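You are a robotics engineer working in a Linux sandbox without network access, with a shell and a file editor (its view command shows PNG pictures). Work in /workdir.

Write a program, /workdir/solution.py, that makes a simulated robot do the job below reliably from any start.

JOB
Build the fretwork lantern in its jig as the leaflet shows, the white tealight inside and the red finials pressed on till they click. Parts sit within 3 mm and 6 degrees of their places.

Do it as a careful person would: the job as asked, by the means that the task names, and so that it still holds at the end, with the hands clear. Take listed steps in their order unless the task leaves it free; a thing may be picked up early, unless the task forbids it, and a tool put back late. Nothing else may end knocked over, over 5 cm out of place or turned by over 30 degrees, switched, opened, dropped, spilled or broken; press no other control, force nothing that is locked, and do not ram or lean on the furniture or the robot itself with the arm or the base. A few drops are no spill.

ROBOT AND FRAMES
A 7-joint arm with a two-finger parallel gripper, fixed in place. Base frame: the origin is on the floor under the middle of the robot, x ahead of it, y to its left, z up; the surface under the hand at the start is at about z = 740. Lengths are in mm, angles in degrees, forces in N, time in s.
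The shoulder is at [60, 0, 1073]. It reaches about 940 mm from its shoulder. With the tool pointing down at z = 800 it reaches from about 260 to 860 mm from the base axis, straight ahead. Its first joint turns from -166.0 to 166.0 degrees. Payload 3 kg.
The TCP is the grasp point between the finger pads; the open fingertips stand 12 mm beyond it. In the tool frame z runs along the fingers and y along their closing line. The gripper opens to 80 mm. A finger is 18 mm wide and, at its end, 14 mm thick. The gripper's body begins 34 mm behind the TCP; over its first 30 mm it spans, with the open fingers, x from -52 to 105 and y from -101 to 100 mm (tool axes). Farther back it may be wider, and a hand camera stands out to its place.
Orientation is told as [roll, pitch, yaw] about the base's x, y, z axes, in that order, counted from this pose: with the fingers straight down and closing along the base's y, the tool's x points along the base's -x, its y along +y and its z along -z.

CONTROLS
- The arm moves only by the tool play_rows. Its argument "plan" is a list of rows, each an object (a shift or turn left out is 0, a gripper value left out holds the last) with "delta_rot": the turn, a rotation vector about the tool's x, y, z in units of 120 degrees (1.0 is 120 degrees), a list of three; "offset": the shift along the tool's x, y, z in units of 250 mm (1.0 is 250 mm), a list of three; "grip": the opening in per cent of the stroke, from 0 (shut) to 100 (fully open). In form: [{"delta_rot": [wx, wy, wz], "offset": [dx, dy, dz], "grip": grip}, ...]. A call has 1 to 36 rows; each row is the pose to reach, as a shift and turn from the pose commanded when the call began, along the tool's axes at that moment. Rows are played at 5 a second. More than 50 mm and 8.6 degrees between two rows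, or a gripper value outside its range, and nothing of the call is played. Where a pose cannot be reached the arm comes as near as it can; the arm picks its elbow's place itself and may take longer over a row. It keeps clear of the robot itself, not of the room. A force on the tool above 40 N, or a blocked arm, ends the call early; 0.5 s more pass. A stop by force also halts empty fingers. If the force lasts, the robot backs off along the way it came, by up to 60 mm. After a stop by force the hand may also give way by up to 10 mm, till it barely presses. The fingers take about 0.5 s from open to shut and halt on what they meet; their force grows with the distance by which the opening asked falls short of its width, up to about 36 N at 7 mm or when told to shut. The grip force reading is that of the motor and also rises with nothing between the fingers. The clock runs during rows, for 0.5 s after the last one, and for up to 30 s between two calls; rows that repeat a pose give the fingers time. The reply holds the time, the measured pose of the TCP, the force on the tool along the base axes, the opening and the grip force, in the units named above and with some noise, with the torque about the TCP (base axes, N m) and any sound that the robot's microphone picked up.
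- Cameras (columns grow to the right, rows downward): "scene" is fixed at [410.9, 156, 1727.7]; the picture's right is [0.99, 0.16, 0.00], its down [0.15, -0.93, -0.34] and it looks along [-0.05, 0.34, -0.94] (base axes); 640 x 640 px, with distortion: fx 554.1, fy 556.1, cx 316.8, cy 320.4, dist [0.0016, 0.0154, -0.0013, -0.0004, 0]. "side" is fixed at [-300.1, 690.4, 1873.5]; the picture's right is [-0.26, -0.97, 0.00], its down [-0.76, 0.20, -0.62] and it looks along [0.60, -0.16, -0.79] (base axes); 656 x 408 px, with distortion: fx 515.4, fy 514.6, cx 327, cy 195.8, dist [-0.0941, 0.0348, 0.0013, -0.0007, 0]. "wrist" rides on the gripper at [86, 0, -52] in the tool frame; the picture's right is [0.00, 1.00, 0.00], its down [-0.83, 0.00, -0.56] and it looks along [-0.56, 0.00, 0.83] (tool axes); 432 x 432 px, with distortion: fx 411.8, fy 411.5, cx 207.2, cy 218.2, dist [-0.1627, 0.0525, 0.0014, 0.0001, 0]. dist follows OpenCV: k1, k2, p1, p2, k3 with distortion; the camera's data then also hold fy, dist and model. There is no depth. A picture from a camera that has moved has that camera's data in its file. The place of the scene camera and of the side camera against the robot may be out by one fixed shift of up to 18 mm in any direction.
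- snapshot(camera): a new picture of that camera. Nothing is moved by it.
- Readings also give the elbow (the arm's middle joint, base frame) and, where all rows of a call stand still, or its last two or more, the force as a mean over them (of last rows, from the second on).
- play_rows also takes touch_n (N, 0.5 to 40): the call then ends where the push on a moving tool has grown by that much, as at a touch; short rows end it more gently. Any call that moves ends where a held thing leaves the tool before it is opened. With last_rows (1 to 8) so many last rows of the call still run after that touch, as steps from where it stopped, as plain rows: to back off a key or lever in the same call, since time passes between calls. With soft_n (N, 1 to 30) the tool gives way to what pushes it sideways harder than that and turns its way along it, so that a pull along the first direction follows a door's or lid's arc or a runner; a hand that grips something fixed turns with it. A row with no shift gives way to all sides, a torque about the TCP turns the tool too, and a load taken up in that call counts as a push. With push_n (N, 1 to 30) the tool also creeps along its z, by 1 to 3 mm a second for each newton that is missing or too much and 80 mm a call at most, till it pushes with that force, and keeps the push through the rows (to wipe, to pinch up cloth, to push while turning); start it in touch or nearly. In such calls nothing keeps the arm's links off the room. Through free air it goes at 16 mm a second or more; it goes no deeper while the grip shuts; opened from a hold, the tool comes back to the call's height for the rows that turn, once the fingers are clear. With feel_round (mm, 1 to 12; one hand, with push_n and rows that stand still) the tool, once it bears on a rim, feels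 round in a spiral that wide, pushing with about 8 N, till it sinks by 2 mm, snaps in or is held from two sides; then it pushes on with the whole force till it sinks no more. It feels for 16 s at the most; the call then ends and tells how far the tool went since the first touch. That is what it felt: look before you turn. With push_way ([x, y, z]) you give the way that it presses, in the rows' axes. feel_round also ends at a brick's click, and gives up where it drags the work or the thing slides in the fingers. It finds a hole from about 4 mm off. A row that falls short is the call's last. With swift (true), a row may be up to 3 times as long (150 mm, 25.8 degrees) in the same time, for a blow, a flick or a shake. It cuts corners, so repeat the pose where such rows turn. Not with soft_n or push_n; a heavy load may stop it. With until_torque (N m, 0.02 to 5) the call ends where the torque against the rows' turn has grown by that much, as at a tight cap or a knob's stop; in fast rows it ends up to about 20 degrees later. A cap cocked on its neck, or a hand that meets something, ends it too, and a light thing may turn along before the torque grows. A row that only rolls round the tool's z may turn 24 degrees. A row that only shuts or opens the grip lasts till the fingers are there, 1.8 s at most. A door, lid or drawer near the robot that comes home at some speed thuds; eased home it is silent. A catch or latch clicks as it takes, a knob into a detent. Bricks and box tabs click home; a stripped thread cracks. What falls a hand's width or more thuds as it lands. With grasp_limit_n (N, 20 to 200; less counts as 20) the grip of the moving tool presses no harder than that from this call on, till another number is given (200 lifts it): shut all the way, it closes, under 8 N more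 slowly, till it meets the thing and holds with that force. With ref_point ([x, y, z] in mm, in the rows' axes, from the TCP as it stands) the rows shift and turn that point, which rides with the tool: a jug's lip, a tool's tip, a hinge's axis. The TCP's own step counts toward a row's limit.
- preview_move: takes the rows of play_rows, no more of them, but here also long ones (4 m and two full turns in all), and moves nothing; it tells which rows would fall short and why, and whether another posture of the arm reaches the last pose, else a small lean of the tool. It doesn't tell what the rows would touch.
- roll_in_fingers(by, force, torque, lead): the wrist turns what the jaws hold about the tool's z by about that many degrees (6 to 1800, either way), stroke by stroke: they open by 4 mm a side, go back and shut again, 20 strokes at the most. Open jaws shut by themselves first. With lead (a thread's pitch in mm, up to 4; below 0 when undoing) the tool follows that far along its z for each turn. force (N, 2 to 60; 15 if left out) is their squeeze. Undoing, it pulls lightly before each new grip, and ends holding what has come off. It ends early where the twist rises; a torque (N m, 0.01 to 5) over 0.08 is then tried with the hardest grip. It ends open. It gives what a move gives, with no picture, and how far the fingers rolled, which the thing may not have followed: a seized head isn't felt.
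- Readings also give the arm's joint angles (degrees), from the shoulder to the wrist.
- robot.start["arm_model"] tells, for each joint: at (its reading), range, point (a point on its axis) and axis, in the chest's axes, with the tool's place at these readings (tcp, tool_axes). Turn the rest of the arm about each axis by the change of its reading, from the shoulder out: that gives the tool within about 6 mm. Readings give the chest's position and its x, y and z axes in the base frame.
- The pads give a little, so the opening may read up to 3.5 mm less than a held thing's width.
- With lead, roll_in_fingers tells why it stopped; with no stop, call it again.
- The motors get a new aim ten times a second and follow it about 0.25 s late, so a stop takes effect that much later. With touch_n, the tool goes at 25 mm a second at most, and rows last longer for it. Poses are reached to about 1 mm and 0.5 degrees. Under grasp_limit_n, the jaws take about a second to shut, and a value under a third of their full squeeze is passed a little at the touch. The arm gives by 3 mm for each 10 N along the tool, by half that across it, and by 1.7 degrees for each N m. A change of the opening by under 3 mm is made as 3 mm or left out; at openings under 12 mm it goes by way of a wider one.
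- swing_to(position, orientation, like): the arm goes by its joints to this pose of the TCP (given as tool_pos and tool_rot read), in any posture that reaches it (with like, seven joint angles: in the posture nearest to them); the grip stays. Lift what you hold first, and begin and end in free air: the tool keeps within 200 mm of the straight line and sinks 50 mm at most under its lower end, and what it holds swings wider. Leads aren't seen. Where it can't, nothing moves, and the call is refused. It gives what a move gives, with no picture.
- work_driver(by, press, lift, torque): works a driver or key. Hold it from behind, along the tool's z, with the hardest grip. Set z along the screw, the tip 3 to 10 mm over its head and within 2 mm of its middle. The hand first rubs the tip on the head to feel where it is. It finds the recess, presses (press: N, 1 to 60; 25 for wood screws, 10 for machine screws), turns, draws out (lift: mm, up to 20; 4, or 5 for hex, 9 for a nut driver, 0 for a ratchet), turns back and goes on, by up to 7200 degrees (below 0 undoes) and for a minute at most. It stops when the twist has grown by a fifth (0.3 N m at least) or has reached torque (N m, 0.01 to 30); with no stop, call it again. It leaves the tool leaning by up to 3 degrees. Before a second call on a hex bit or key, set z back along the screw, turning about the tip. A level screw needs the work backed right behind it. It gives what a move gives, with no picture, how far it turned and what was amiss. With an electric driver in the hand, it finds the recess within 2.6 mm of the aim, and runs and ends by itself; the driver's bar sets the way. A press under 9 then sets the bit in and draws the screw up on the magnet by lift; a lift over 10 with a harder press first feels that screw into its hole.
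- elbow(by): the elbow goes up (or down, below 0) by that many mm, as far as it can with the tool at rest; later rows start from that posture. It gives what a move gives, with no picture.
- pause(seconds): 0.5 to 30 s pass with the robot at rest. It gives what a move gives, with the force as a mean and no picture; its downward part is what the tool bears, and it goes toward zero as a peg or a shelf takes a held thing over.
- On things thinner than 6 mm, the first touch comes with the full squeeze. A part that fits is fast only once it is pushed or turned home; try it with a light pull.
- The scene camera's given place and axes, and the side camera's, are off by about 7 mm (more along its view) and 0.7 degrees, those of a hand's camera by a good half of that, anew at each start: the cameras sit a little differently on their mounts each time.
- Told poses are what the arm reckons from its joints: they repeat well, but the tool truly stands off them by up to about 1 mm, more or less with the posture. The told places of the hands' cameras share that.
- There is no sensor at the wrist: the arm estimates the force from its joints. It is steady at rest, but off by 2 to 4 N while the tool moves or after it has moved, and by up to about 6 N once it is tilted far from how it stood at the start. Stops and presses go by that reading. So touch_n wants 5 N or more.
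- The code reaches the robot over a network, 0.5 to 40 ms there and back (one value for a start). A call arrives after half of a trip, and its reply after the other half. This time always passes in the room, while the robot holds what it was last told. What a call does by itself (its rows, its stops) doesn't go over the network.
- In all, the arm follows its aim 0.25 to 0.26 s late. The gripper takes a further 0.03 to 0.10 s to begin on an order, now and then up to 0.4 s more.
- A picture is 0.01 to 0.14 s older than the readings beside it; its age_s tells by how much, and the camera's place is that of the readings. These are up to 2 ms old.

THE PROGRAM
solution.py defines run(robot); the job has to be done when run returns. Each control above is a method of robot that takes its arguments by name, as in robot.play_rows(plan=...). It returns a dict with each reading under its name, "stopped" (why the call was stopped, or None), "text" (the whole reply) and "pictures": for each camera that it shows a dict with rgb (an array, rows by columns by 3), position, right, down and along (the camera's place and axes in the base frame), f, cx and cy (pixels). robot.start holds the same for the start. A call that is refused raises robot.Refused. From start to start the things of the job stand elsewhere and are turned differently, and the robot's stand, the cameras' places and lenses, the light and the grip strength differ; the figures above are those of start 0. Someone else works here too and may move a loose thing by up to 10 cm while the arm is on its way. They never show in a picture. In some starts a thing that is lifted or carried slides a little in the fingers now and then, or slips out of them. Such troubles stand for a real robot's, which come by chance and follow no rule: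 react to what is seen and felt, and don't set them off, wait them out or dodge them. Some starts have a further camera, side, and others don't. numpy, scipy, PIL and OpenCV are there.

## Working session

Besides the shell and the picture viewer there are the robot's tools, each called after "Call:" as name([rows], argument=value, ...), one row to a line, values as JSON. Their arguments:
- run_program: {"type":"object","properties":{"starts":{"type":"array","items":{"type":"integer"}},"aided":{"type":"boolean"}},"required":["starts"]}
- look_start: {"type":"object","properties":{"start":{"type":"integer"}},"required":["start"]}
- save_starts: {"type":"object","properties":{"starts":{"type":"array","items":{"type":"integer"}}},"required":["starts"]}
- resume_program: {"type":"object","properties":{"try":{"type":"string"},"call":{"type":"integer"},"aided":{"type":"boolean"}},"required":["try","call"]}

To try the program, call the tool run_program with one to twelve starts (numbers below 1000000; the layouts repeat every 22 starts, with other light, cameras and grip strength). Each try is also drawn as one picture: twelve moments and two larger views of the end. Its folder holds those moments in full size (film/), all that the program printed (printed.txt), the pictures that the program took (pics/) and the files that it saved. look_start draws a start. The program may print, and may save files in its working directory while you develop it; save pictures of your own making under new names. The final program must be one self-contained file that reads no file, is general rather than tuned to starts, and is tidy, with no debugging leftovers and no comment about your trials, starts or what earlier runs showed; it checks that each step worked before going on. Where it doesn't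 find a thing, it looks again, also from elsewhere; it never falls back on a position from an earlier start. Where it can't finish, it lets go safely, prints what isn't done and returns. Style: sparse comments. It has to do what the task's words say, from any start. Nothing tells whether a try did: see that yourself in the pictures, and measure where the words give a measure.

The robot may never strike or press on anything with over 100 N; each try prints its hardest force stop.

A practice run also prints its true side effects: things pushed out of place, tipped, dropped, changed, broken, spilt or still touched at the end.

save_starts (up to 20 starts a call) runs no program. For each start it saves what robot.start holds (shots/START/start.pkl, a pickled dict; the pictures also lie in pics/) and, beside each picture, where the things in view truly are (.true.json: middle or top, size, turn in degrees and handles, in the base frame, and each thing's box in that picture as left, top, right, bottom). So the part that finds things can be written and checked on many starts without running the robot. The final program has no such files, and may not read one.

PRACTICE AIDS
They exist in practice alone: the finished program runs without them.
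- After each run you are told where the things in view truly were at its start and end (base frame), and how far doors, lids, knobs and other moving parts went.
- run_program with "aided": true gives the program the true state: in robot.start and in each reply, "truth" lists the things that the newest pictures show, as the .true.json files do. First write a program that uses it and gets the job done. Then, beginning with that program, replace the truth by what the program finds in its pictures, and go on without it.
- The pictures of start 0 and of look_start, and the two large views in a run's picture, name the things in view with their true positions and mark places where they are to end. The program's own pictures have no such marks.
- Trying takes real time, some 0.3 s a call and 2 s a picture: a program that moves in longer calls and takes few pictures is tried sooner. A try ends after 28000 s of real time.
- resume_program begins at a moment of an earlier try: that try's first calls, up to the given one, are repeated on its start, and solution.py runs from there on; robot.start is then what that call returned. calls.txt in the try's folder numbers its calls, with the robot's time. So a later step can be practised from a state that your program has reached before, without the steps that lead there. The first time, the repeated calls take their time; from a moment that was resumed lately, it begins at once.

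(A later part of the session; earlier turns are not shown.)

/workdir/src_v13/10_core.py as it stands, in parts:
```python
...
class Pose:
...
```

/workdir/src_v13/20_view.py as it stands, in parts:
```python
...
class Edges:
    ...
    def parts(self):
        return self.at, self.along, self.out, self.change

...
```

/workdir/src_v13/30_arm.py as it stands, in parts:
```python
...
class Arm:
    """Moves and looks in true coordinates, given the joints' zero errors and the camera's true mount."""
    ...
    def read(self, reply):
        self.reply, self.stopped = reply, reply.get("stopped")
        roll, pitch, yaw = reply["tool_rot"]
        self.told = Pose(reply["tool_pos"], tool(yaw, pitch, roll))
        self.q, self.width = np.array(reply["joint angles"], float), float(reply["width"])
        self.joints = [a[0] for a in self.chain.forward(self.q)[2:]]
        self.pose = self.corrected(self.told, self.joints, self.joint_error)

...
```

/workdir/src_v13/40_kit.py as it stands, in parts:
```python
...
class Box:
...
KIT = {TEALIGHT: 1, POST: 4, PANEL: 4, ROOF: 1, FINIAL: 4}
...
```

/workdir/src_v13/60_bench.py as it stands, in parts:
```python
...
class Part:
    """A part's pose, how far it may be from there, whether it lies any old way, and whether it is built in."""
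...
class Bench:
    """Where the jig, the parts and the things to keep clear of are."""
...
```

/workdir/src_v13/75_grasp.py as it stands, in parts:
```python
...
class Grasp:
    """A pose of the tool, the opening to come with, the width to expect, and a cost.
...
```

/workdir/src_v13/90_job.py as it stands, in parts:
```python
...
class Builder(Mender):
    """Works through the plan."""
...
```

View /workdir/w/m.png

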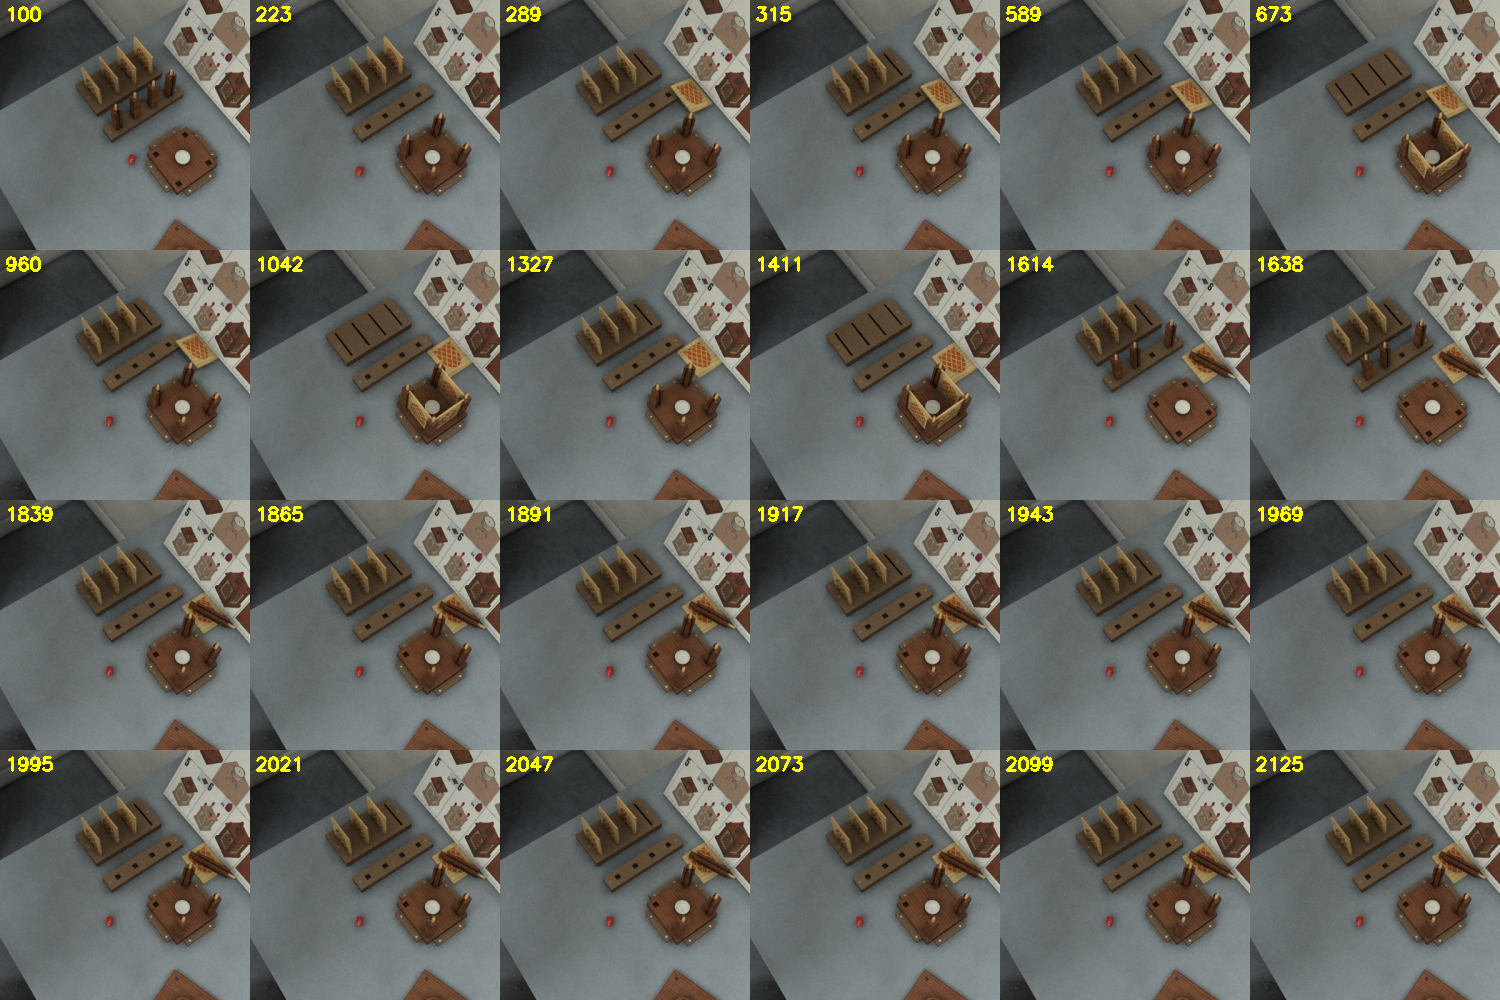

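```bash
cd /workdir && sed -n '191,253p' runs/059_start178/calls.txt | awk '{printf "%s:%s:%s ", $1,$2,substr($4,1,2)}'; echo; echo; sed -n '250,269p' runs/059_start179/calls.txt | awk '{printf "%s:%s:%s ", $1,$2,substr($4,1,2)}'; echo; cat dev/debug.py; cat dev/resume.py dev/r160.py; head -c 600 dev/s160.py; cat w/t26.py
```

```text
191:255.1:sn 192:260.9:sw 193:261.8:pl 194:262.9:pl 195:263.0:sn 196:264.2:pl 197:267.4:pl 198:268.5:pl 199:269.6:pl 200:271.2:pl 201:273.4:sw 202:274.3:pl 203:275.0:pl 204:276.9:pl 205:278.5:pl 206:282.3:pl 207:284.3:pl 208:285.0:pl 209:286.1:pl 210:286.9:pl 211:287.6:pl 212:288.3:pl 213:289.1:pl 214:290.6:pl 215:294.6:pl 216:296.5:pl 217:297.2:pl 218:298.4:pl 219:299.1:pl 220:299.9:pl 221:301.4:pl 222:305.2:pl 223:307.2:pl 224:307.9:pl 225:309.0:pl 226:310.6:pl 227:314.6:pl 228:316.5:pl 229:317.2:pl 230:318.4:pl 231:319.1:pl 232:320.6:pl 233:324.6:pl 234:326.6:pl 235:327.3:pl 236:328.4:pl 237:329.1:pl 238:329.9:pl 239:330.6:pl 240:331.3:pl 241:332.9:pl 242:336.8:pl 243:338.7:pl 244:340.7:pl 245:341.5:pl 246:343.4:sw 247:345.3:pl 248:346.7:pl 249:347.4:pl 250:349.9:sw 251:350.8:pl 252:350.8:sn 253:355.3:sw 

250:344.1:sn 251:346.6:pl 252:348.8:sw 253:350.4:pl 254:351.4:pl 255:351.4:sn 256:352.5:pl 257:355.7:pl 258:356.4:pl 259:357.5:pl 260:358.7:pl 261:360.3:pl 262:362.5:sw 263:364.4:pl 264:365.8:pl 265:366.5:pl 266:368.9:sw 267:369.9:pl 268:369.9:sn 269:373.9:sw 


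# ---- dev only
import pickle, time, traceback, sys, resource
np.set_printoptions(suppress=True, precision=2, linewidth=220)
LOG = []; B = [None]; T0 = time.time(); OUT = open('notes.txt', 'w')
def say(*a):
    print(*a, file=OUT, flush=True)
def _truth(part, near):
    t = [x for x in (LAST[0] or []) if part.shape.name in x['name']]
    return min(t, key=lambda x: np.linalg.norm(np.array(x['centre']) - near), default=None)
LAST = [None]
def rel(a, b):
    d = a.inv() @ b
    return np.r_[d.p, turn_of(d.R)]
def note(what, part=None, *a):
    b = B[0]; arm = b.arm
    if what == 'trace': return say(traceback.format_exc())
    if what == 'look':
        arm.look(); t = _truth(part, arm.pose.p) if part else None
        if t: say(f"{arm.reply['clock']:6.1f} #{len(LOG)-1} look {part.shape.name} w {arm.width}", arm.pose.inv()(t['centre']).round(1), t['tilt'])
        return
    s = f"{arm.reply['clock']:6.1f} #{len(LOG)-1} {what} {part.shape.name if part else ''}"
    if LOG: LOG[-1].setdefault('notes', []).append((what, part.shape.name if part else None, [(x.p, x.R) if isinstance(x, Pose) else x for x in a if not isinstance(x, Grasp)], (part.pose.p, part.pose.R) if part else None))
    if what == 'spot':
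        t = _truth(part, a[1](part.shape.middle))
        say(s, f'{a[0]:.2f}', 'moved', a[1].p - part.pose.p, np.round(part.pose.gap(a[1])[1], 1), 'site', b.bench.site.inv()(a[1].p), ('true', np.array(t['centre']) - a[1](part.shape.middle)) if t else '')
    elif what == 'hold':
        if a[0]: say(s, 'SLID', a[0])
    elif what == 'check':
        say(s, f'{a[0]:.2f}', a[2])
    elif what == 'grip':
        say(s, a[0], 'F', arm.reply['grasp_force'], arm.force, 'err', rel(a[1].pose, arm.pose), 'rot', np.round(arm.reply['tool_rot']), 'q', arm.q.round())
    else:
        say(s, *a, 'z', round(arm.pose.p[2], 1), 'F', arm.force, 'STOP' if arm.stopped else '')
_look, _over, _read = Arm.look, Arm.overview, Arm.read
def look(self):
    rep = self.robot.snapshot(camera='wrist'); LAST[0] = rep.get('truth')
    class R: snapshot = staticmethod(lambda camera: rep)
    robot, self.robot = self.robot, R
    try: v = _look(self)
    finally: self.robot = robot
    b = B[0]
    LOG.append(dict(pic=rep['pictures']['wrist'], truth=rep.get('truth'), cam=(v.pose.p, v.pose.R), hand=(v.hand.p, v.hand.R), told=(v.told.p, v.told.R), joints=v.joints, width=self.width, hidden=v.hidden.copy(),
                    held=b.held.shape.name if b.held else None, hold=(b.hold.p, b.hold.R) if b.held else None, clock=self.reply['clock']))
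    return v
def overview(self, camera='scene'):
    rep = self.robot.snapshot(camera=camera); LAST[0] = rep.get('truth')
    LOG.append(dict(pic=rep['pictures'][camera], truth=rep.get('truth'), scene=True, clock=self.reply['clock']))
    return View(rep['pictures'][camera])
KEYS = {'heard', 'mean force', "joints allow a turn about the tool's z of", 'stopped', 'text', 'clock', 'tool_pos', 'tool_rot', 'contact_force', 'wrist_torque', 'width', 'grasp_force', 'joint angles', 'elbow', 'chest position', 'chest axes', 'pictures', 'arm_model', 'truth', 'taken', 'stops so far'}
def read(self, reply):
    _read(self, reply); self.force = np.array(reply["contact_force"], float)
    extra = {k: v for k, v in reply.items() if k not in KEYS and not k.startswith('stopped in')}
    if extra or reply.get('heard') or (self.stopped and 'as much as was asked' not in str(self.stopped)): say(f"{reply['clock']:6.1f}    >>", str(self.stopped)[:90], extra, reply.get('heard'), 'z', round(self.pose.p[2], 1), 'F', self.force, 'w', self.width)
Arm.look, Arm.overview, Arm.read = look, overview, read
_init, _cal = Mover.__init__, Mover.calibrate
def init(self, robot):
    B[0] = self; _init(self, robot)
def calibrate(self):
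    _cal(self); say('mount', rel(MOUNT, self.arm.mount), 'je', self.arm.joint_error, 'site', self.bench.site.p, round(self.bench.site.yaw, 2), 'base', rel(self.bench.site, self.bench.base))
Mover.__init__, Mover.calibrate = init, calibrate
_run = run
def run(robot):
    try: _run(robot)
    except Exception: say(traceback.format_exc()); print(traceback.format_exc()[-600:])
    b = B[0]
    print('clock', b.arm.reply['clock'], 'real', round(time.time() - T0), 'MB', resource.getrusage(0).ru_maxrss // 1000)
    pickle.dump(dict(log=LOG, site=(b.bench.site.p, b.bench.site.R) if b.bench else None, base=(b.bench.base.p, b.bench.base.R) if b.bench else None), open('log.pkl', 'wb'))
_look_for = Builder.look_for
def look_for(self, shape, near, overview, *g):
    n0 = len(LOG)
    for t in LAST[0] or []:
        if shape.name in t['name'] and all(np.linalg.norm(p.middle - t['centre']) > 8 for p in self.bench.parts): say('   true', t['name'], self.bench.site.inv()(t['centre']).round(), t['tilt'], round(wrap(t['yaw'] - self.bench.site.yaw)))
    b = self.bench
    LOG[-1].setdefault('hunts', []).append(dict(shape=shape.name, near=near, first=n0, eye=(b.eye.p, b.eye.R), leaflet=(b.leaflet.p, b.leaflet.R), others=[(o.pose.p, o.pose.R, o.half) for o in b.others],
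        parts=[(p.shape.name, p.pose.p, p.pose.R, p.slack, p.built) for p in b.parts]))
    h = LOG[-1]['hunts'][-1]
    found = _look_for(self, shape, near, overview, *g); pose = found and found.pose
    h['last'] = len(LOG)
    if pose:
        t = _truth(Part(shape, pose, 0), pose(shape.middle))
        if t: say('   FOUND err', np.array(t['centre']) - pose(shape.middle), 'tilt', t['tilt'], round(np.degrees(np.arccos(pose.R[2, 2])), 1))
    return found
Builder.look_for = look_for

def resumed(robot, built):
    st = STATE; robot.start.update(arm_model=st['arm_model'])
    b = Builder.__new__(Builder); B[0] = b
    b.arm = Arm(robot); b.held = b.hold = b.busy = b.grasp = b.gripped = b.source = None; b.tried = []; b.hopeless = []
    b.arm.mount, b.arm.joint_error = Pose(*st['mount']), np.array(st['je']); b.arm.read(b.arm.reply); b.arm.aim = b.arm.pose
    b.bench = Bench(Pose(*st['site']), Pose(*st['eye']), Pose(*st['leaflet'])); b.bench.base = Pose(*st['base']); b.bearing = st['bearing']
    b.bench.others = [Box(-np.array(h), h, Pose(*p)) for h, p in st['others']]
    shapes = {s.name: s for s in KIT}
    b.bench.parts = [Part(shapes[n], Pose(*p), s) for n, p, s in st['parts']]
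    for shape, places, _ in PLAN[:built]:
        part = b.bench.waiting(shape)[-1]; part.pose, part.slack, part.built = b.bench.base @ places[0], 0.5, True
    return b

def _run(robot):
    b = resumed(robot, 8)
    part = b.bench.waiting(PANEL)[0]
    b.find_again(part, b.bench.site([0, 90, 0]))
    try:
        while b.progress < 9 and b.arm.reply['clock'] < 2200: b.persist(b.advance)
    except Trouble as e:
        say('TROUBLE', b.progress, e); print('TROUBLE', b.progress, e)
    b.let_go(); b.stand_aside()

STATE = {'arm_model': {'at': [19.56, -13.24, 0.51, 147.54, 0.17, 45.67, 19.95], 'range': [[-164.0, 164.0], [-99.0, 99.0], [-164.0, 164.0], [6.0, 174.0], [-164.0, 164.0], [-33.0, 179.0], [-209.0, 119.0]], 'point': [[60.0, 0.0, 0.0], [60.0, 0.0, 0.0], [-8.2, -24.2, 307.6], [67.2, 3.4, 326.5], [379.7, 116.9, 117.3], [379.7, 116.9, 117.3], [462.4, 147.0, 10.4]], 'axis': [[0.0, 0.0, 1.0], [-0.3347, 0.9423, 0.0], [-0.2158, -0.0766, 0.9734], [-0.3429, 0.9394, -0.002], [0.6727, 0.244, -0.6985], [-0.341, 0.9401, 0.0], [0.0004, 0.0002, -1.0]], 'slides': [False, False, False, False, False, False, False]import cv2,glob,numpy as np,sys
fs=sorted(glob.glob(f'/workdir/runs/{sys.argv[1]}/pics/*.png'),key=lambda f:int(f.split('/')[-1].split('_')[0]))
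fs=[f for f in fs if 'side' not in f and int(f.split('/')[-1].split('_')[0])>0]
x,y,w=map(int,sys.argv[2].split(',')); ims=[]
for f in eval('fs'+(sys.argv[3] if len(sys.argv)>3 else '')):
    im=cv2.imread(f)
    if 'scene' in f: im=im[y:y+w,x:x+w]
    im=cv2.resize(im,(260,260),interpolation=cv2.INTER_AREA); cv2.putText(im,f.split('/')[-1].split('_')[0],(5,20),0,0.6,(0,255,255),2); ims.append(im)
ims+=[np.zeros_like(ims[0])]*(-len(ims)%5)
cv2.imwrite('/workdir/w/m.png',np.vstack([np.hstack(ims[i:i+5]) for i in range(0,len(ims),5)]))
```

```bash
cd /workdir && cat > w/t28.py <<'E'
import cv2,glob,sys,numpy as np
ims=[]; size=int(sys.argv[2]); k=int(sys.argv[3])
for run,ns in eval(sys.argv[1]):
  for n in ns:
    f=glob.glob(f'/workdir/runs/{run}/pics/{n:03d}_*.png')[0]; im=cv2.imread(f)
    if 'scene' in f: im=im[60:520,80:540]
    im=cv2.resize(im,(size,size),interpolation=cv2.INTER_AREA); cv2.putText(im,run[9:]+':'+str(n),(5,20),0,0.6,(0,255,255),2); ims.append(im)
ims+=[np.zeros_like(ims[0])]*(-len(ims)%k)
cv2.imwrite('/workdir/w/m.png',np.vstack([np.hstack(ims[i:i+k]) for i in range(0,len(ims),k)]))
E
python3 w/t28.py "[('059_start179',[291,305,308,311,321,324]),('059_start180',[509,518,538,541,564,582,592,606,623,626,661,664])]" 260 6
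```

```text
(no output)
```

View /workdir/w/m.png

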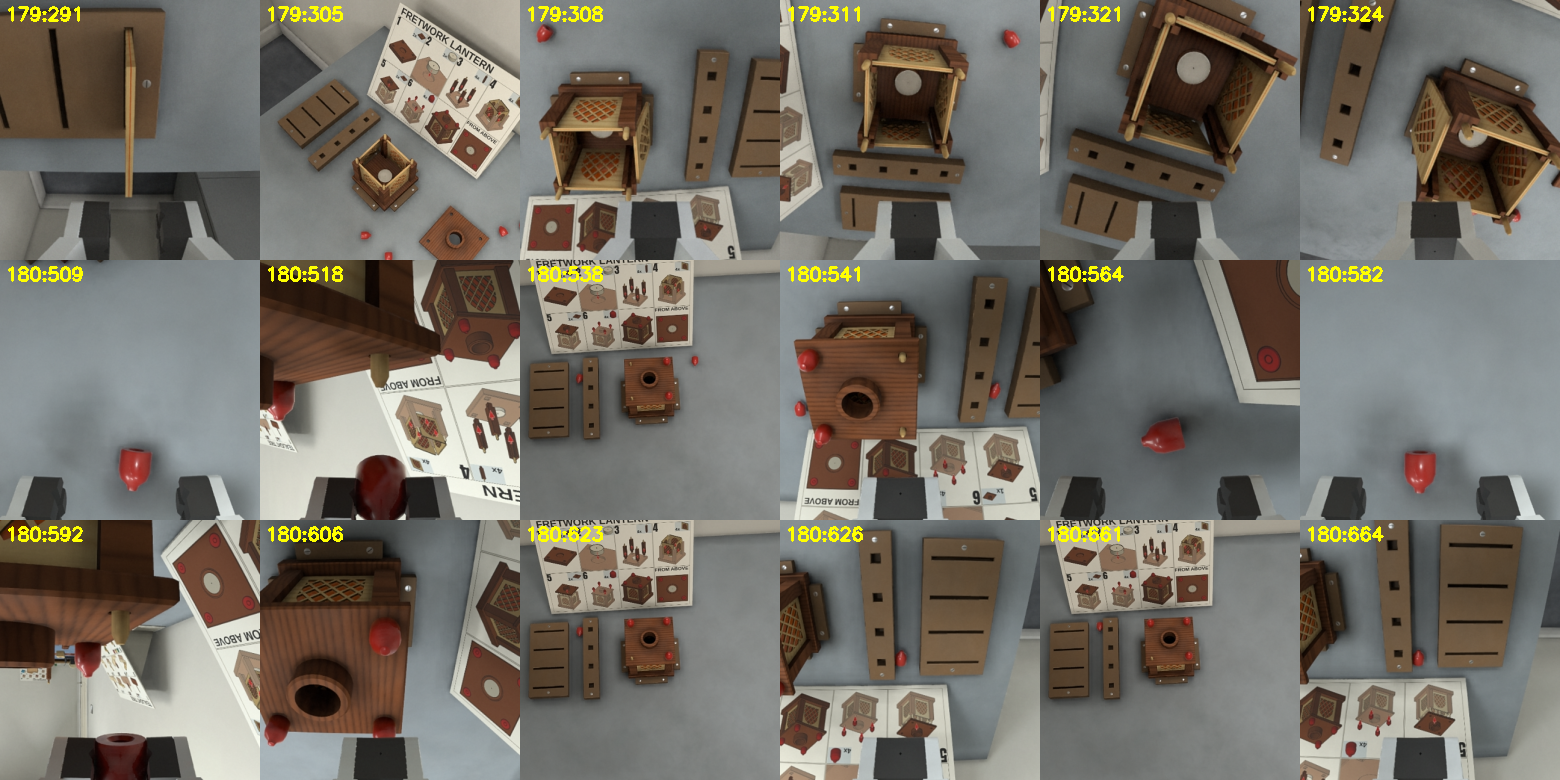

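```bash
cd /workdir && cat src/50_room.py src/60_bench.py; sed -n '470,492p' runs/059_start180/calls.txt | awk '{printf "%s:%s:%s ", $1,$2,substr($4,1,2)}'
```

```text
# ---------------------------------------------------------------- keeping clear

BODY = [Box([-32, -103, -105], [32, 103, -60]), Box([-26, -102, -60], [26, 102, -34]), Box([-54, -45, -95], [-26, 45, -41]),
        Box([26, -18, -95], [110, 18, -40]), Box([-52, -98, -155], [52, 112, -105]), Box([-52, -52, -295], [52, 52, -155])]
FINGER = [Box([-half, 0, back], [half, thick, front])
          for half, thick, back, front in ((9, 14, -6, 12), (10, 17.5, -10, -6), (10, 21, -15, -10), (11, 26.5, -34, -15))]
FOREARM = [Box([-400, -62, -62], [-58, 135, 62])] + [Box([-58, -62, -28], [58, 135, 28], Pose(R=turn(angle * Y))) for angle in (0, 60, 120)]
FAR_ENOUGH, BATCH = 40.0, 600


def table_top(height=TABLE):
    return Box([-1500, -1500, -100], [1500, 1500, height])


def stacked(boxes):
    return np.array([b.pose.p for b in boxes]), np.array([b.pose.R for b in boxes]), np.array([b.half for b in boxes])


def carried(boxes, p, R):
    """The boxes at each of the poses: middles, axes and half sizes, by pose and box."""
    middle, axes, half = stacked(boxes)
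    return p[:, None] + middle @ R.transpose(0, 2, 1), R[:, None] @ axes, np.tile(half, (len(p), 1, 1))


def fingers(p, R, width):
    sides = (carried(FINGER, p + side[:, :, 1] * np.reshape(width, (-1, 1)) / 2, side) for side in (R, R @ Rz(180)))
    return [np.concatenate(pair, 1) for pair in zip(*sides)]


def links(chain, q):
    _, _, axes, points = chain.forward(q)
    return carried(FOREARM, points[:, 5], np.stack([axes[:, 4], axes[:, 5], np.cross(axes[:, 4], axes[:, 5])], -1))


def clearance(moving, fixed):
    """By pose, the least gap between the moving boxes and the fixed ones; negative where they overlap."""
    (p, R, half), (fixed_p, fixed_R, fixed_half) = moving, stacked(fixed)
    if len(p) > BATCH:
        return np.concatenate([clearance([a[i:i + BATCH] for a in moving], fixed) for i in range(0, len(p), BATCH)])
    extent, fixed_extent = (np.abs(R) * half[..., None, :]).sum(-1), (np.abs(fixed_R) * fixed_half[:, None]).sum(-1)
    rough = (np.abs(p[:, :, None] - fixed_p) - extent[:, :, None] - fixed_extent).max(-1)
    n, k, m = np.nonzero(rough < FAR_ENOUGH)
    a, b = R[n, k].transpose(0, 2, 1), fixed_R[m].transpose(0, 2, 1)
    ways = np.concatenate([a, b, unit(np.cross(a[:, :, None], b[:, None]).reshape(-1, 9, 3) + 1e-7)], 1)
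    gaps = (np.abs(ways @ (p[n, k] - fixed_p[m])[..., None]) - np.abs(ways @ R[n, k]) @ half[n, k, :, None]
            - np.abs(ways @ fixed_R[m]) @ fixed_half[m, :, None])
    least = np.full(len(p), FAR_ENOUGH)
    np.minimum.at(least, n, gaps.max((1, 2), initial=-1e3))
    return least


def distances(points, boxes):
    """For each point, how far it is from the nearest of the boxes."""
    middle, axes, half = stacked(boxes)
    beyond = np.abs(np.einsum("nmi,mij->nmj", points[:, None] - middle, axes)) - half
    return np.linalg.norm(beyond.clip(0), axis=2).min(1)


def as_arrays(poses):
    return np.array([a.p for a in poses]), np.array([a.R for a in poses])


# ---------------------------------------------------------------- the things on the table

class Part:
    """A part's pose, how far it may be from there, whether it lies any old way, and whether it is built in."""

    def __init__(self, shape, pose, slack, astray=False):
        self.shape, self.pose, self.slack, self.astray, self.built = shape, pose, slack, astray, False

    @property
    def middle(self):
        return self.pose(self.shape.middle)

    def same_as(self, other):
        return (self.shape is other.shape and np.linalg.norm(self.middle - other.middle) < 3
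                and self.pose.R[:, 2] @ other.pose.R[:, 2] > np.cos(np.radians(4)))

    def near(self, other):
        return np.linalg.norm(self.middle - other.middle) < 130

    def boxes(self):
        return [box.placed(self.pose, self.slack) for box in self.shape.boxes]


def resting(shape, spot, spread=0):
    """Poses in which the shape may rest at a spot of the table."""
    if shape is FINIAL:
        return [spot @ Pose(R=Rz(yaw)) @ LYING for yaw in range(0, 360, 15)] + [spot]
    return [spot @ Pose(R=Rz(yaw)) for yaw in (range(-spread, spread + 1, 2) if shape is ROOF else [0])]


def alike(shape, pose):
    """The poses, turned about the shape's own axis, that look like this one."""
    return [pose @ Pose(R=Rz(yaw)) for yaw in range(0, 360, {POST: 90, ROOF: 90, PANEL: 180}.get(shape, 5))]


def right_way_up(views, pose):
    """A panel's pose, or that pose end over end: whichever has the windows where the views are darker."""
    def lightness(pose):
        return sum(np.log(view.sample(view.project(pose(PANEL.dabs["dark"]))) + 4)[:, 1].sum() for view in views if view.hand)
    return min((pose, pose @ Pose(PANEL.top, turn(180 * Y))), key=lightness)


def sunk(points):
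    """How deep points in the site's frame lie in the table, the jig or a rack."""
    inside = [(box.half - np.abs(points - box.pose.p)).min(-1) for box in JIG + RACKS]
    return np.max(inside + [-points[..., 2]], axis=0).clip(0, 10)


def support(views, shape, site, p, R):
    """For each pose, how well the views' evidence bears out the shape's colours."""
    if len(p) > BATCH:
        return np.concatenate([support(views, shape, site, p[i:i + BATCH], R[i:i + BATCH]) for i in range(0, len(p), BATCH)])
    total = STEADY.get(shape, 0) * (R[:, 2, 2] - 1)
    slotted = (np.abs(R[:, 2, 2]) > 0.95) & (shape in (POST, PANEL))
    for colour, dabs in shape.dabs.items():
        points = p[:, None] + dabs @ R.transpose(0, 2, 1)
        total -= 0.15 * len(views) * sunk(site.inv()(points)).sum(1) * ~slotted
        for view in views:
            uv = view.project(points)
            total += np.where(view.sees(uv) & view.unblocked(points, uv), view.nearest(uv, view.evidence[colour]), -0.1).sum(1)
    return total


def hunches(views, shape, site, rng):
    """Random poses that put a point of the shape on the ray of a pixel of its colour that nothing known accounts for."""
    p, R, count = [np.zeros((0, 3))], [np.zeros((0, 3, 3))], 32000 // len(views)
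    for view in views:
        for colour, dabs in shape.dabs.items():
            pixels = np.argwhere(view.evidence[colour] > 0.8)[:, ::-1]
            pixels = pixels[np.linalg.norm(view.on_level(pixels, site.p[2]) - site.p, axis=1) < 520] if len(pixels) else pixels
            if len(pixels):
                tumble = 0.12 if shape in STEADY else 1
                R.append(Rotation.from_quat(rng.normal(size=(count, 4)) * (tumble, tumble, 1, 1)).as_matrix())
                points = view.on_level(rng.choice(pixels, count), site.p[2] + 200 * rng.random(count) ** 2)
                p.append(points - (R[-1] @ rng.choice(dabs, count)[..., None])[..., 0])
    return np.vstack(p), np.vstack(R)


def track_down(views, shape, site, guesses):
    """The pose, of any kind, in which the views show a part that the bench does not know; first the share of its edges that agree."""
    rng = np.random.default_rng(len(views))
    p, R = hunches(views, shape, site, rng)
    score = support(views, shape, site, p, R)
    for scale in np.geomspace(1, 0.05, 24):
        keep = np.argsort(-score)[:int(300 * scale)]
        p, R, score = p[keep], R[keep], score[keep]
        for _ in range(12 if len(p) else 0):
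            flip = 90 * np.eye(3)[rng.integers(3, size=len(p))] * rng.choice([0, 0, 0, 0, 0, 1, -1, 2], (len(p), 1))
            size = scale * rng.random((len(p), 1))
            new_R = R @ turn(flip) @ turn(20 * size * rng.normal(size=p.shape))
            new_p = p + (R - new_R) @ shape.middle + 14 * size * rng.normal(size=p.shape)
            new_score = support(views, shape, site, new_p, new_R)
            up = new_score > score
            p[up], R[up], score[up] = new_p[up], new_R[up], new_score[up]
    close = [view for view in views if view.hand]
    starts = [Pose(p[i], R[i] @ Rz(roll)) for i in np.argsort(-score)[:3] if score[i] > 0 for roll in ((0, 30, 60) if shape is POST else [0])]
    if starts and shape is FINIAL:
        starts = resting(FINIAL, Pose(starts[0](shape.middle) - 10 * Z))[::3]
    fits = [refine(close, shape, pose, Pose(pose(shape.middle)), (5, 5, 5, 6, 6, 6), (6, 4, 2.5, 1.5)) for pose in starts + guesses]
    note("tracked", None, -np.sort(-score)[:3], np.array([share for share, _ in fits]))
    return best(fits + [(0, None)])


def patches(view, mask, level):
    """Oblongs round the mask's patches, taken to lie at that level: middle and turn, and the two sides."""
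    for contour in cv2.findContours(mask.astype(np.uint8), cv2.RETR_EXTERNAL, cv2.CHAIN_APPROX_NONE)[0]:
        middle, sides, yaw = cv2.minAreaRect(view.on_level(contour[:, 0], level)[:, :2].astype(np.float32))
        yield Pose([*middle, level], Rz(yaw)), np.array(sides)


class Bench:
    """Where the jig, the parts and the things to keep clear of are."""

    def __init__(self, site, eye, leaflet):
        self.site, self.base, self.eye, self.leaflet = site, site, eye, leaflet
        self.parts, self.others = [], []

    @classmethod
    def seen_in(cls, view):
        """From a picture of the scene camera; None if it does not show the jig, the racks and the leaflet."""
        site, match = find_site(view, view.on_level(view.centre, TABLE)[0], 300, range(0, 360, 4))
        share, site = refine([view], SITE, site, site, (15, 15, 15, 0.7, 0.7, 3), (8, 5, 3, 2, 1.5))
        eye, site = site.inv() @ view.pose, Pose(site.p, Rz(site.yaw)).at_height(TABLE)
        view.pose = site @ eye
        middle = site @ Pose([200, 0, 0])
        agreed, leaflet = locate(view, LEAFLET, [middle.turned(middle, yaw) for yaw in range(-12, 13, 2)], middle, 200, ON_TABLE)
        note("bench", None, match, share, agreed)
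        return cls(site, eye, site.inv() @ leaflet) if match > 0.6 and min(share, agreed) > 0.4 else None

    @property
    def table(self):
        return self.site.p[2]

    def stock(self):
        self.parts = [Part(shape, self.site @ place, 1.0)
                      for shape, places in ((POST, POST_PLACES), (PANEL, PANEL_PLACES)) for place in places]

    def waiting(self, shape):
        return [part for part in self.parts if part.shape is shape and not part.built]

    def count(self, shape):
        return sum(part.shape is shape and part.built for part in self.parts)

    def fixtures(self):
        return [box.placed(self.site) for box in JIG + RACKS] + [box.placed(self.site @ self.leaflet, 4) for box in LEAFLET_STAND]

    def obstacles(self, without=None):
        return self.fixtures() + self.others + [box for part in self.parts if part is not without for box in part.boxes()]

    def weigh(self, view, shape):
        """Notes in the view, for each colour of the shape, where it is news (1), accounted for (0) or absent (-1)."""
        view.block(self.obstacles() + [table_top(self.table)])
        masks = colours(view)
        for colour in shape.dabs:
            boxes = self.others + [LEAFLET_STAND[0].placed(self.site @ self.leaflet, 6)] + [JIG[2].placed(self.site)] * (colour == "dark")
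            known = np.zeros_like(view.hidden)
            for part in self.parts:
                dabs = part.shape.dabs.get(colour, ())
                boxes += [Box(dabs.min(0) - 4, dabs.max(0) + 4, part.pose)] if len(dabs) else []
            for box in boxes:
                view.cover(box.corners(), known)
            seen = np.clip(2.5 * cv2.GaussianBlur(masks[colour].astype(np.float32), (0, 0), 1.5) - 0.3, 0, 1)
            view.evidence[colour] = seen * (known == 0) + seen - 1
        return view

    def missing(self):
        return [shape for shape, count in KIT.items() for _ in range(count - sum(part.shape is shape for part in self.parts))]

    def survey(self, view, tidy=True):
        """Finds the loose parts afresh in a picture from the scene camera; on a tidy bench, also the things that lie about."""
        view.pose = self.site @ self.eye
        known = [part for part in self.parts if part.shape in LOOSE and not (part.built or part.astray)]
        self.parts = [part for part in self.parts if part not in known]
        masks = self.search(view, known)
        for part in known:
            hidden = not view.sees(view.project(part.boxes()[0].corners())).all()
            if hidden and part not in self.parts and part.shape in self.missing():
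                self.parts.append(part)
        if tidy:
            rest = cv2.morphologyEx((masks["wood"] & (view.hidden == 0)).astype(np.uint8), cv2.MORPH_OPEN, np.ones((5, 5)))
            self.others = [Box([*-sides / 2 - 2, -20], [*sides / 2 + 2, 5], spot) for spot, sides in patches(view, rest, self.table + 20)]
        view.hidden[:] = 0

    def search(self, view, known=()):
        """Adds the loose parts that the picture shows, and hides in it all that is accounted for."""
        view.cover((self.site @ self.leaflet)(LEAFLET_STAND[0].corners()))
        for box in [box.placed(self.site) for box in JIG + RACKS] + [box for part in self.parts for box in part.boxes()]:
            view.cover(box.corners(), grow=1)
        masks = colours(view)
        for shape, colour, height, least, most in ((TEALIGHT, "white", 17, 20, 50), (ROOF, "wood", 10, 105, 155), (FINIAL, "red", 10, 6, 34)):
            spots = [spot.at_height(self.table) for spot, sides in patches(view, masks[colour], self.table + height)
                     if least < sides.min() and sides.max() < most and spot.gap(self.site)[0] < 600]
            for spot in sorted(spots, key=lambda spot: spot.gap(self.site)[0]):
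                share, pose = locate(view, shape, resting(shape, spot, 4), spot, 5, ON_TABLE)
                part = Part(shape, pose, 3.0)
                if share > 0.5 and shape in self.missing():
                    same = [old for old in known if old.shape is shape and np.linalg.norm(old.middle - part.middle) < 6]
                    self.parts.append(same[0] if same else part)
                    self.others = [box for box in self.others if np.linalg.norm(box.pose.p - part.middle) > 30]
                    view.cover(pose(np.vstack(shape.pieces)), grow=3)
        return masks
470:727.4:sw 471:728.5:pl 472:728.5:sn 473:729.3:pl 474:731.1:pl 475:731.8:pl 476:733.5:pl 477:734.3:pl 478:735.4:pl 479:736.8:pl 480:737.9:pl 481:738.8:pl 482:741.1:sw 483:742.3:pl 484:750.0:pl 485:750.8:pl 486:751.7:pl 487:753.0:pl 488:753.8:pl 489:756.6:sw 490:757.5:pl 491:757.5:sn 492:761.3:sw 
```

```bash
cd /workdir && cat > dev/same.py <<'E'

# ---- dev: same calls as the final build, state dumps
LIMIT = [1e9]; CALLS = [0]; STATES = {}
class Counting:
    def __init__(s, r): s.r, s.start, s.Refused = r, r.start, r.Refused
    def __getattr__(s, k):
        f = getattr(s.r, k)
        def g(**a):
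            if B[0] is not None and hasattr(B[0], 'arm') and B[0].arm.reply['clock'] > LIMIT[0]: raise SystemError('limit')
            CALLS[0] += 1
            return f(**a)
        return g
def PL(p): return p and (p.p.tolist(), p.R.tolist())
def dump_state(b):
    e = b.bench; ix = lambda p: next((i for i, q in enumerate(e.parts) if q is p), None)
    return dict(arm_model=b.arm.robot.start['arm_model'], mount=PL(b.arm.mount), je=b.arm.joint_error.tolist(), site=PL(e.site), eye=PL(e.eye), leaflet=PL(e.leaflet), base=PL(e.base),
        bearing=float(b.bearing), others=[(o.half.tolist(), PL(o.pose)) for o in e.others], parts=[(p.shape.name, PL(p.pose), p.slack, bool(p.astray), bool(p.built)) for p in e.parts],
        held=ix(b.held), busy=ix(b.busy), hold=PL(b.hold), gripped=b.gripped, source=None if b.source is None else b.source.tolist(), aim=PL(b.arm.aim), calls=CALLS[0],
        grasp=b.grasp and (PL(b.grasp.centred), float(b.grasp.width), float(b.grasp.drop)))
def restore(robot, st):
    robot.start.update(arm_model=st['arm_model'])
    b = Builder.__new__(Builder); B[0] = b
    b.arm = Arm(robot); b.tried = []; b.hopeless = []
    b.arm.mount, b.arm.joint_error = Pose(*st['mount']), np.array(st['je']); b.arm.read(b.arm.reply); b.arm.aim = Pose(*st['aim'])
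    e = b.bench = Bench(Pose(*st['site']), Pose(*st['eye']), Pose(*st['leaflet'])); e.base = Pose(*st['base']); b.bearing = st['bearing']
    e.others = [Box(-np.array(h), h, Pose(*p)) for h, p in st['others']]
    shapes = {s.name: s for s in KIT}
    for n, p, s, a, bu in st['parts']:
        e.parts.append(Part(shapes[n], Pose(*p), s, a)); e.parts[-1].built = bu
    b.held, b.busy = [None if st[k] is None else e.parts[st[k]] for k in ('held', 'busy')]
    b.hold, b.gripped, b.source = st['hold'] and Pose(*st['hold']), st['gripped'], st['source'] and np.array(st['source'])
    b.grasp = st['grasp'] and Grasp(Pose(*st['grasp'][0]), st['grasp'][1], 5, 0, drop=st['grasp'][2])
    CALLS[0] = st['calls']
    return b
_note = note
def note(what, part=None, *a):
    if what == 'look': return
    if what in ('MISHAP', 'lowered', 'grip', 'slip') and B[0].bench:
        STATES[CALLS[0]] = dump_state(B[0]); say('   call', CALLS[0], end='') if False else None
        pickle.dump(STATES, open('states.pkl', 'wb'))
    _note(what, part, *a, *(['call', CALLS[0]] if what in ('MISHAP', 'lowered', 'slip') else []))
_run_all = run
def run(robot):
    _run_all(Counting(robot))
E
cat > dev/lim.py <<'E'
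_persist = Builder.persist
MIS = [0]
_note2 = note
def note(what, part=None, *a):
    _note2(what, part, *a)
    if what == 'MISHAP' and 'can be taken' in a[0] or what == 'take down': LIMIT[0] = 0
E
./mk dev/same.py dev/lim.py
```

```text
1886 solution.py
```

Call:
run_program(starts=[178,179,180,181], aided=true)

```text
start 178: the program ran to its end; ended at 781 s after 525 calls; force stops 0; side effects: none; picture: runs/060_start178/film.png
truly, at the start (base frame, mm): white tealight middle [711.0, -270.0, 748.0], turned 115.0 degrees; lantern roof middle [517.0, -303.0, 755.0], turned 109.0 degrees; grooved post middle [581.0, 60.0, 815.0], turned -90.0 degrees; fretwork panel middle [581.0, 180.0, 794.0], turned -90.0 degrees; grooved post middle [637.0, 60.0, 815.0], turned 0.0 degrees; fretwork panel middle [637.0, 180.0, 794.0], turned -90.0 degrees; grooved post middle [693.0, 60.0, 815.0], turned 0.0 degrees; fretwork panel middle [693.0, 180.0, 794.0], turned -90.0 degrees; grooved post middle [749.0, 60.0, 815.0], turned -90.0 degrees; fretwork panel middle [749.0, 180.0, 794.0], turned -90.0 degrees; red finial middle [558.0, -35.0, 750.0], turned -146.0 degrees; red finial middle [760.0, -366.0, 750.0], turned 37.0 degrees; red finial middle [569.0, -442.0, 750.0], turned 141.0 degrees; red finial middle [744.0, -429.0, 750.0], turned -165.0 degrees; lantern base middle [665.0, -110.0, 751.0], turned -90.0 degrees
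truly, at the end (base frame, mm): white tealight middle [665.0, -110.0, 763.0], turned 134.0 degrees; lantern roof middle [665.0, -110.0, 877.0], turned 90.0 degrees; grooved post middle [617.0, -62.0, 815.0], turned -90.0 degrees; fretwork panel middle [666.0, -61.0, 812.0], turned 180.0 degrees; grooved post middle [713.0, -62.0, 814.0], turned -180.0 degrees; fretwork panel middle [617.0, -110.0, 812.0], turned -90.0 degrees; grooved post middle [617.0, -158.0, 814.0], turned 0.0 degrees; fretwork panel middle [713.0, -110.0, 812.0], turned -90.0 degrees; grooved post middle [713.0, -158.0, 814.0], turned 90.0 degrees; fretwork panel middle [665.0, -158.0, 812.0], turned 180.0 degrees; red finial middle [617.0, -158.0, 885.0], turned -167.0 degrees; red finial middle [618.0, -62.0, 885.0], turned 73.0 degrees; red finial middle [713.0, -158.0, 885.0], turned -90.0 degrees; red finial middle [713.0, -62.0, 885.0], turned 90.0 degrees
clock 781.4 real 413 MB 234

start 179: the program ran to its end; ended at 364 s after 237 calls; force stops 0; side effects: none; picture: runs/060_start179/film.png
truly, at the start (base frame, mm): white tealight middle [867.0, -153.0, 748.0], turned -66.0 degrees; lantern roof middle [678.0, -155.0, 755.0], turned -176.0 degrees; grooved post middle [581.0, 260.0, 815.0], turned -90.0 degrees; fretwork panel middle [581.0, 380.0, 794.0], turned -90.0 degrees; grooved post middle [637.0, 260.0, 815.0], turned 0.0 degrees; fretwork panel middle [637.0, 380.0, 794.0], turned -90.0 degrees; grooved post middle [693.0, 260.0, 815.0], turned 0.0 degrees; fretwork panel middle [693.0, 380.0, 794.0], turned -90.0 degrees; grooved post middle [749.0, 260.0, 815.0], turned -90.0 degrees; fretwork panel middle [749.0, 380.0, 794.0], turned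 -90.0 degrees; red finial middle [787.0, -227.0, 750.0], turned 71.0 degrees; red finial middle [522.0, 11.0, 750.0], turned -43.0 degrees; red finial middle [837.0, -256.0, 750.0], turned -172.0 degrees; red finial middle [645.0, -11.0, 750.0], turned -148.0 degrees; lantern base middle [665.0, 90.0, 751.0], turned -90.0 degrees
truly, at the end (base frame, mm): white tealight middle [665.0, 90.0, 763.0], turned -55.0 degrees; lantern roof middle [678.0, -155.0, 755.0], turned -176.0 degrees; grooved post middle [713.0, 138.0, 814.0], turned 180.0 degrees; fretwork panel middle [581.0, 380.0, 794.0], turned -90.0 degrees; grooved post middle [617.0, 41.0, 814.0], turned 0.0 degrees; fretwork panel middle [637.0, 380.0, 794.0], turned -90.0 degrees; grooved post middle [713.0, 42.0, 814.0], turned 90.0 degrees; fretwork panel middle [693.0, 380.0, 794.0], turned -90.0 degrees; grooved post middle [802.0, 332.0, 758.0], turned 54.0 degrees; fretwork panel middle [749.0, 380.0, 794.0], turned -90.0 degrees; red finial middle [787.0, -227.0, 750.0], turned 71.0 degrees; red finial middle [522.0, 11.0, 750.0], turned -43.0 degrees; red finial middle [837.0, -256.0, 750.0], turned -172.0 degrees; red finial middle [525.0, -69.0, 750.0], turned -41.0 degrees; leaflet middle [928.0, 131.0, 873.0], turned -85.0 degrees; lantern base middle [665.0, 90.0, 751.0], turned -90.0 degrees
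Stopped: limit. Not built in: post, panel, panel, panel, panel, roof, finial, finial, finial, finial.
clock 364.0 real 236 MB 246

start 180: the program ran to its end; ended at 1205 s after 693 calls; force stops 0; side effects: none; picture: runs/060_start180/film.png
truly, at the start (base frame, mm): white tealight middle [769.0, 214.0, 748.0], turned -75.0 degrees; lantern roof middle [495.0, 238.0, 755.0], turned 104.0 degrees; grooved post middle [368.0, 524.0, 815.0], turned -45.0 degrees; fretwork panel middle [284.0, 609.0, 794.0], turned -45.0 degrees; grooved post middle [408.0, 564.0, 815.0], turned 45.0 degrees; fretwork panel middle [323.0, 648.0, 794.0], turned -45.0 degrees; grooved post middle [448.0, 603.0, 815.0], turned 45.0 degrees; fretwork panel middle [363.0, 688.0, 794.0], turned -45.0 degrees; grooved post middle [487.0, 643.0, 815.0], turned -45.0 degrees; fretwork panel middle [402.0, 728.0, 794.0], turned -45.0 degrees; red finial middle [671.0, 306.0, 750.0], turned -50.0 degrees; red finial middle [536.0, 619.0, 750.0], turned -150.0 degrees; red finial middle [713.0, 434.0, 750.0], turned -147.0 degrees; red finial middle [844.0, 280.0, 750.0], turned -110.0 degrees; lantern base middle [548.0, 463.0, 751.0], turned -45.0 degrees; leaflet middle [665.0, 690.0, 873.0], turned -44.0 degrees
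truly, at the end (base frame, mm): white tealight middle [548.0, 462.0, 763.0], turned -41.0 degrees; lantern roof middle [495.0, 238.0, 755.0], turned 104.0 degrees; grooved post middle [480.0, 462.0, 814.0], turned -45.0 degrees; fretwork panel middle [514.0, 429.0, 812.0], turned -45.0 degrees; grooved post middle [548.0, 530.0, 814.0], turned -135.0 degrees; fretwork panel middle [430.0, 786.0, 757.0], turned -53.0 degrees; grooved post middle [548.0, 395.0, 814.0], turned 44.0 degrees; fretwork panel middle [582.0, 497.0, 812.0], turned -44.0 degrees; grooved post middle [616.0, 462.0, 814.0], turned 135.0 degrees; fretwork panel middle [582.0, 429.0, 812.0], turned -135.0 degrees; red finial middle [671.0, 306.0, 750.0], turned -50.0 degrees; red finial middle [339.0, 374.0, 749.0], turned -92.0 degrees; red finial middle [713.0, 434.0, 750.0], turned -147.0 degrees; red finial middle [844.0, 280.0, 750.0], turned -110.0 degrees; leaflet middle [686.0, 702.0, 873.0], turned -50.0 degrees; lantern base middle [548.0, 462.0, 751.0], turned -45.0 degrees
Stopped: limit. Not built in: panel, roof, finial, finial, finial, finial.
clock 1205.0 real 690 MB 316

start 181: the program ran to its end; ended at 753 s after 513 calls; force stops 0; side effects: none; picture: runs/060_start181/film.png
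truly, at the start (base frame, mm): white tealight middle [699.0, -334.0, 748.0], turned -98.0 degrees; lantern roof middle [512.0, 23.0, 755.0], turned 29.0 degrees; grooved post middle [631.0, 160.0, 815.0], turned -90.0 degrees; fretwork panel middle [631.0, 280.0, 794.0], turned -90.0 degrees; grooved post middle [687.0, 160.0, 815.0], turned 0.0 degrees; fretwork panel middle [687.0, 280.0, 794.0], turned -90.0 degrees; grooved post middle [743.0, 160.0, 815.0], turned 0.0 degrees; fretwork panel middle [743.0, 280.0, 794.0], turned -90.0 degrees; grooved post middle [799.0, 160.0, 815.0], turned -90.0 degrees; fretwork panel middle [799.0, 280.0, 794.0], turned -90.0 degrees; red finial middle [804.0, -240.0, 750.0], turned 24.0 degrees; red finial middle [822.0, 103.0, 750.0], turned 177.0 degrees; red finial middle [690.0, -110.0, 750.0], turned -10.0 degrees; red finial middle [889.0, -278.0, 750.0], turned -57.0 degrees; lantern base middle [715.0, -10.0, 751.0], turned -90.0 degrees
truly, at the end (base frame, mm): white tealight middle [715.0, -10.0, 763.0], turned -73.0 degrees; lantern roof middle [715.0, -10.0, 877.0], turned 0.0 degrees; grooved post middle [668.0, 38.0, 814.0], turned -90.0 degrees; fretwork panel middle [716.0, 38.0, 812.0], turned -180.0 degrees; grooved post middle [764.0, 38.0, 814.0], turned -180.0 degrees; fretwork panel middle [667.0, -10.0, 812.0], turned -90.0 degrees; grooved post middle [667.0, -58.0, 814.0], turned 0.0 degrees; fretwork panel middle [763.0, -10.0, 812.0], turned -90.0 degrees; grooved post middle [763.0, -58.0, 814.0], turned 90.0 degrees; fretwork panel middle [716.0, -58.0, 812.0], turned -180.0 degrees; red finial middle [668.0, 38.0, 885.0], turned 103.0 degrees; red finial middle [764.0, 38.0, 885.0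], turned 120.0 degrees; red finial middle [763.0, -58.0, 885.0], turned -75.0 degrees; red finial middle [667.0, -58.0, 885.0], turned -142.0 degrees
clock 753.3 real 422 MB 247
```

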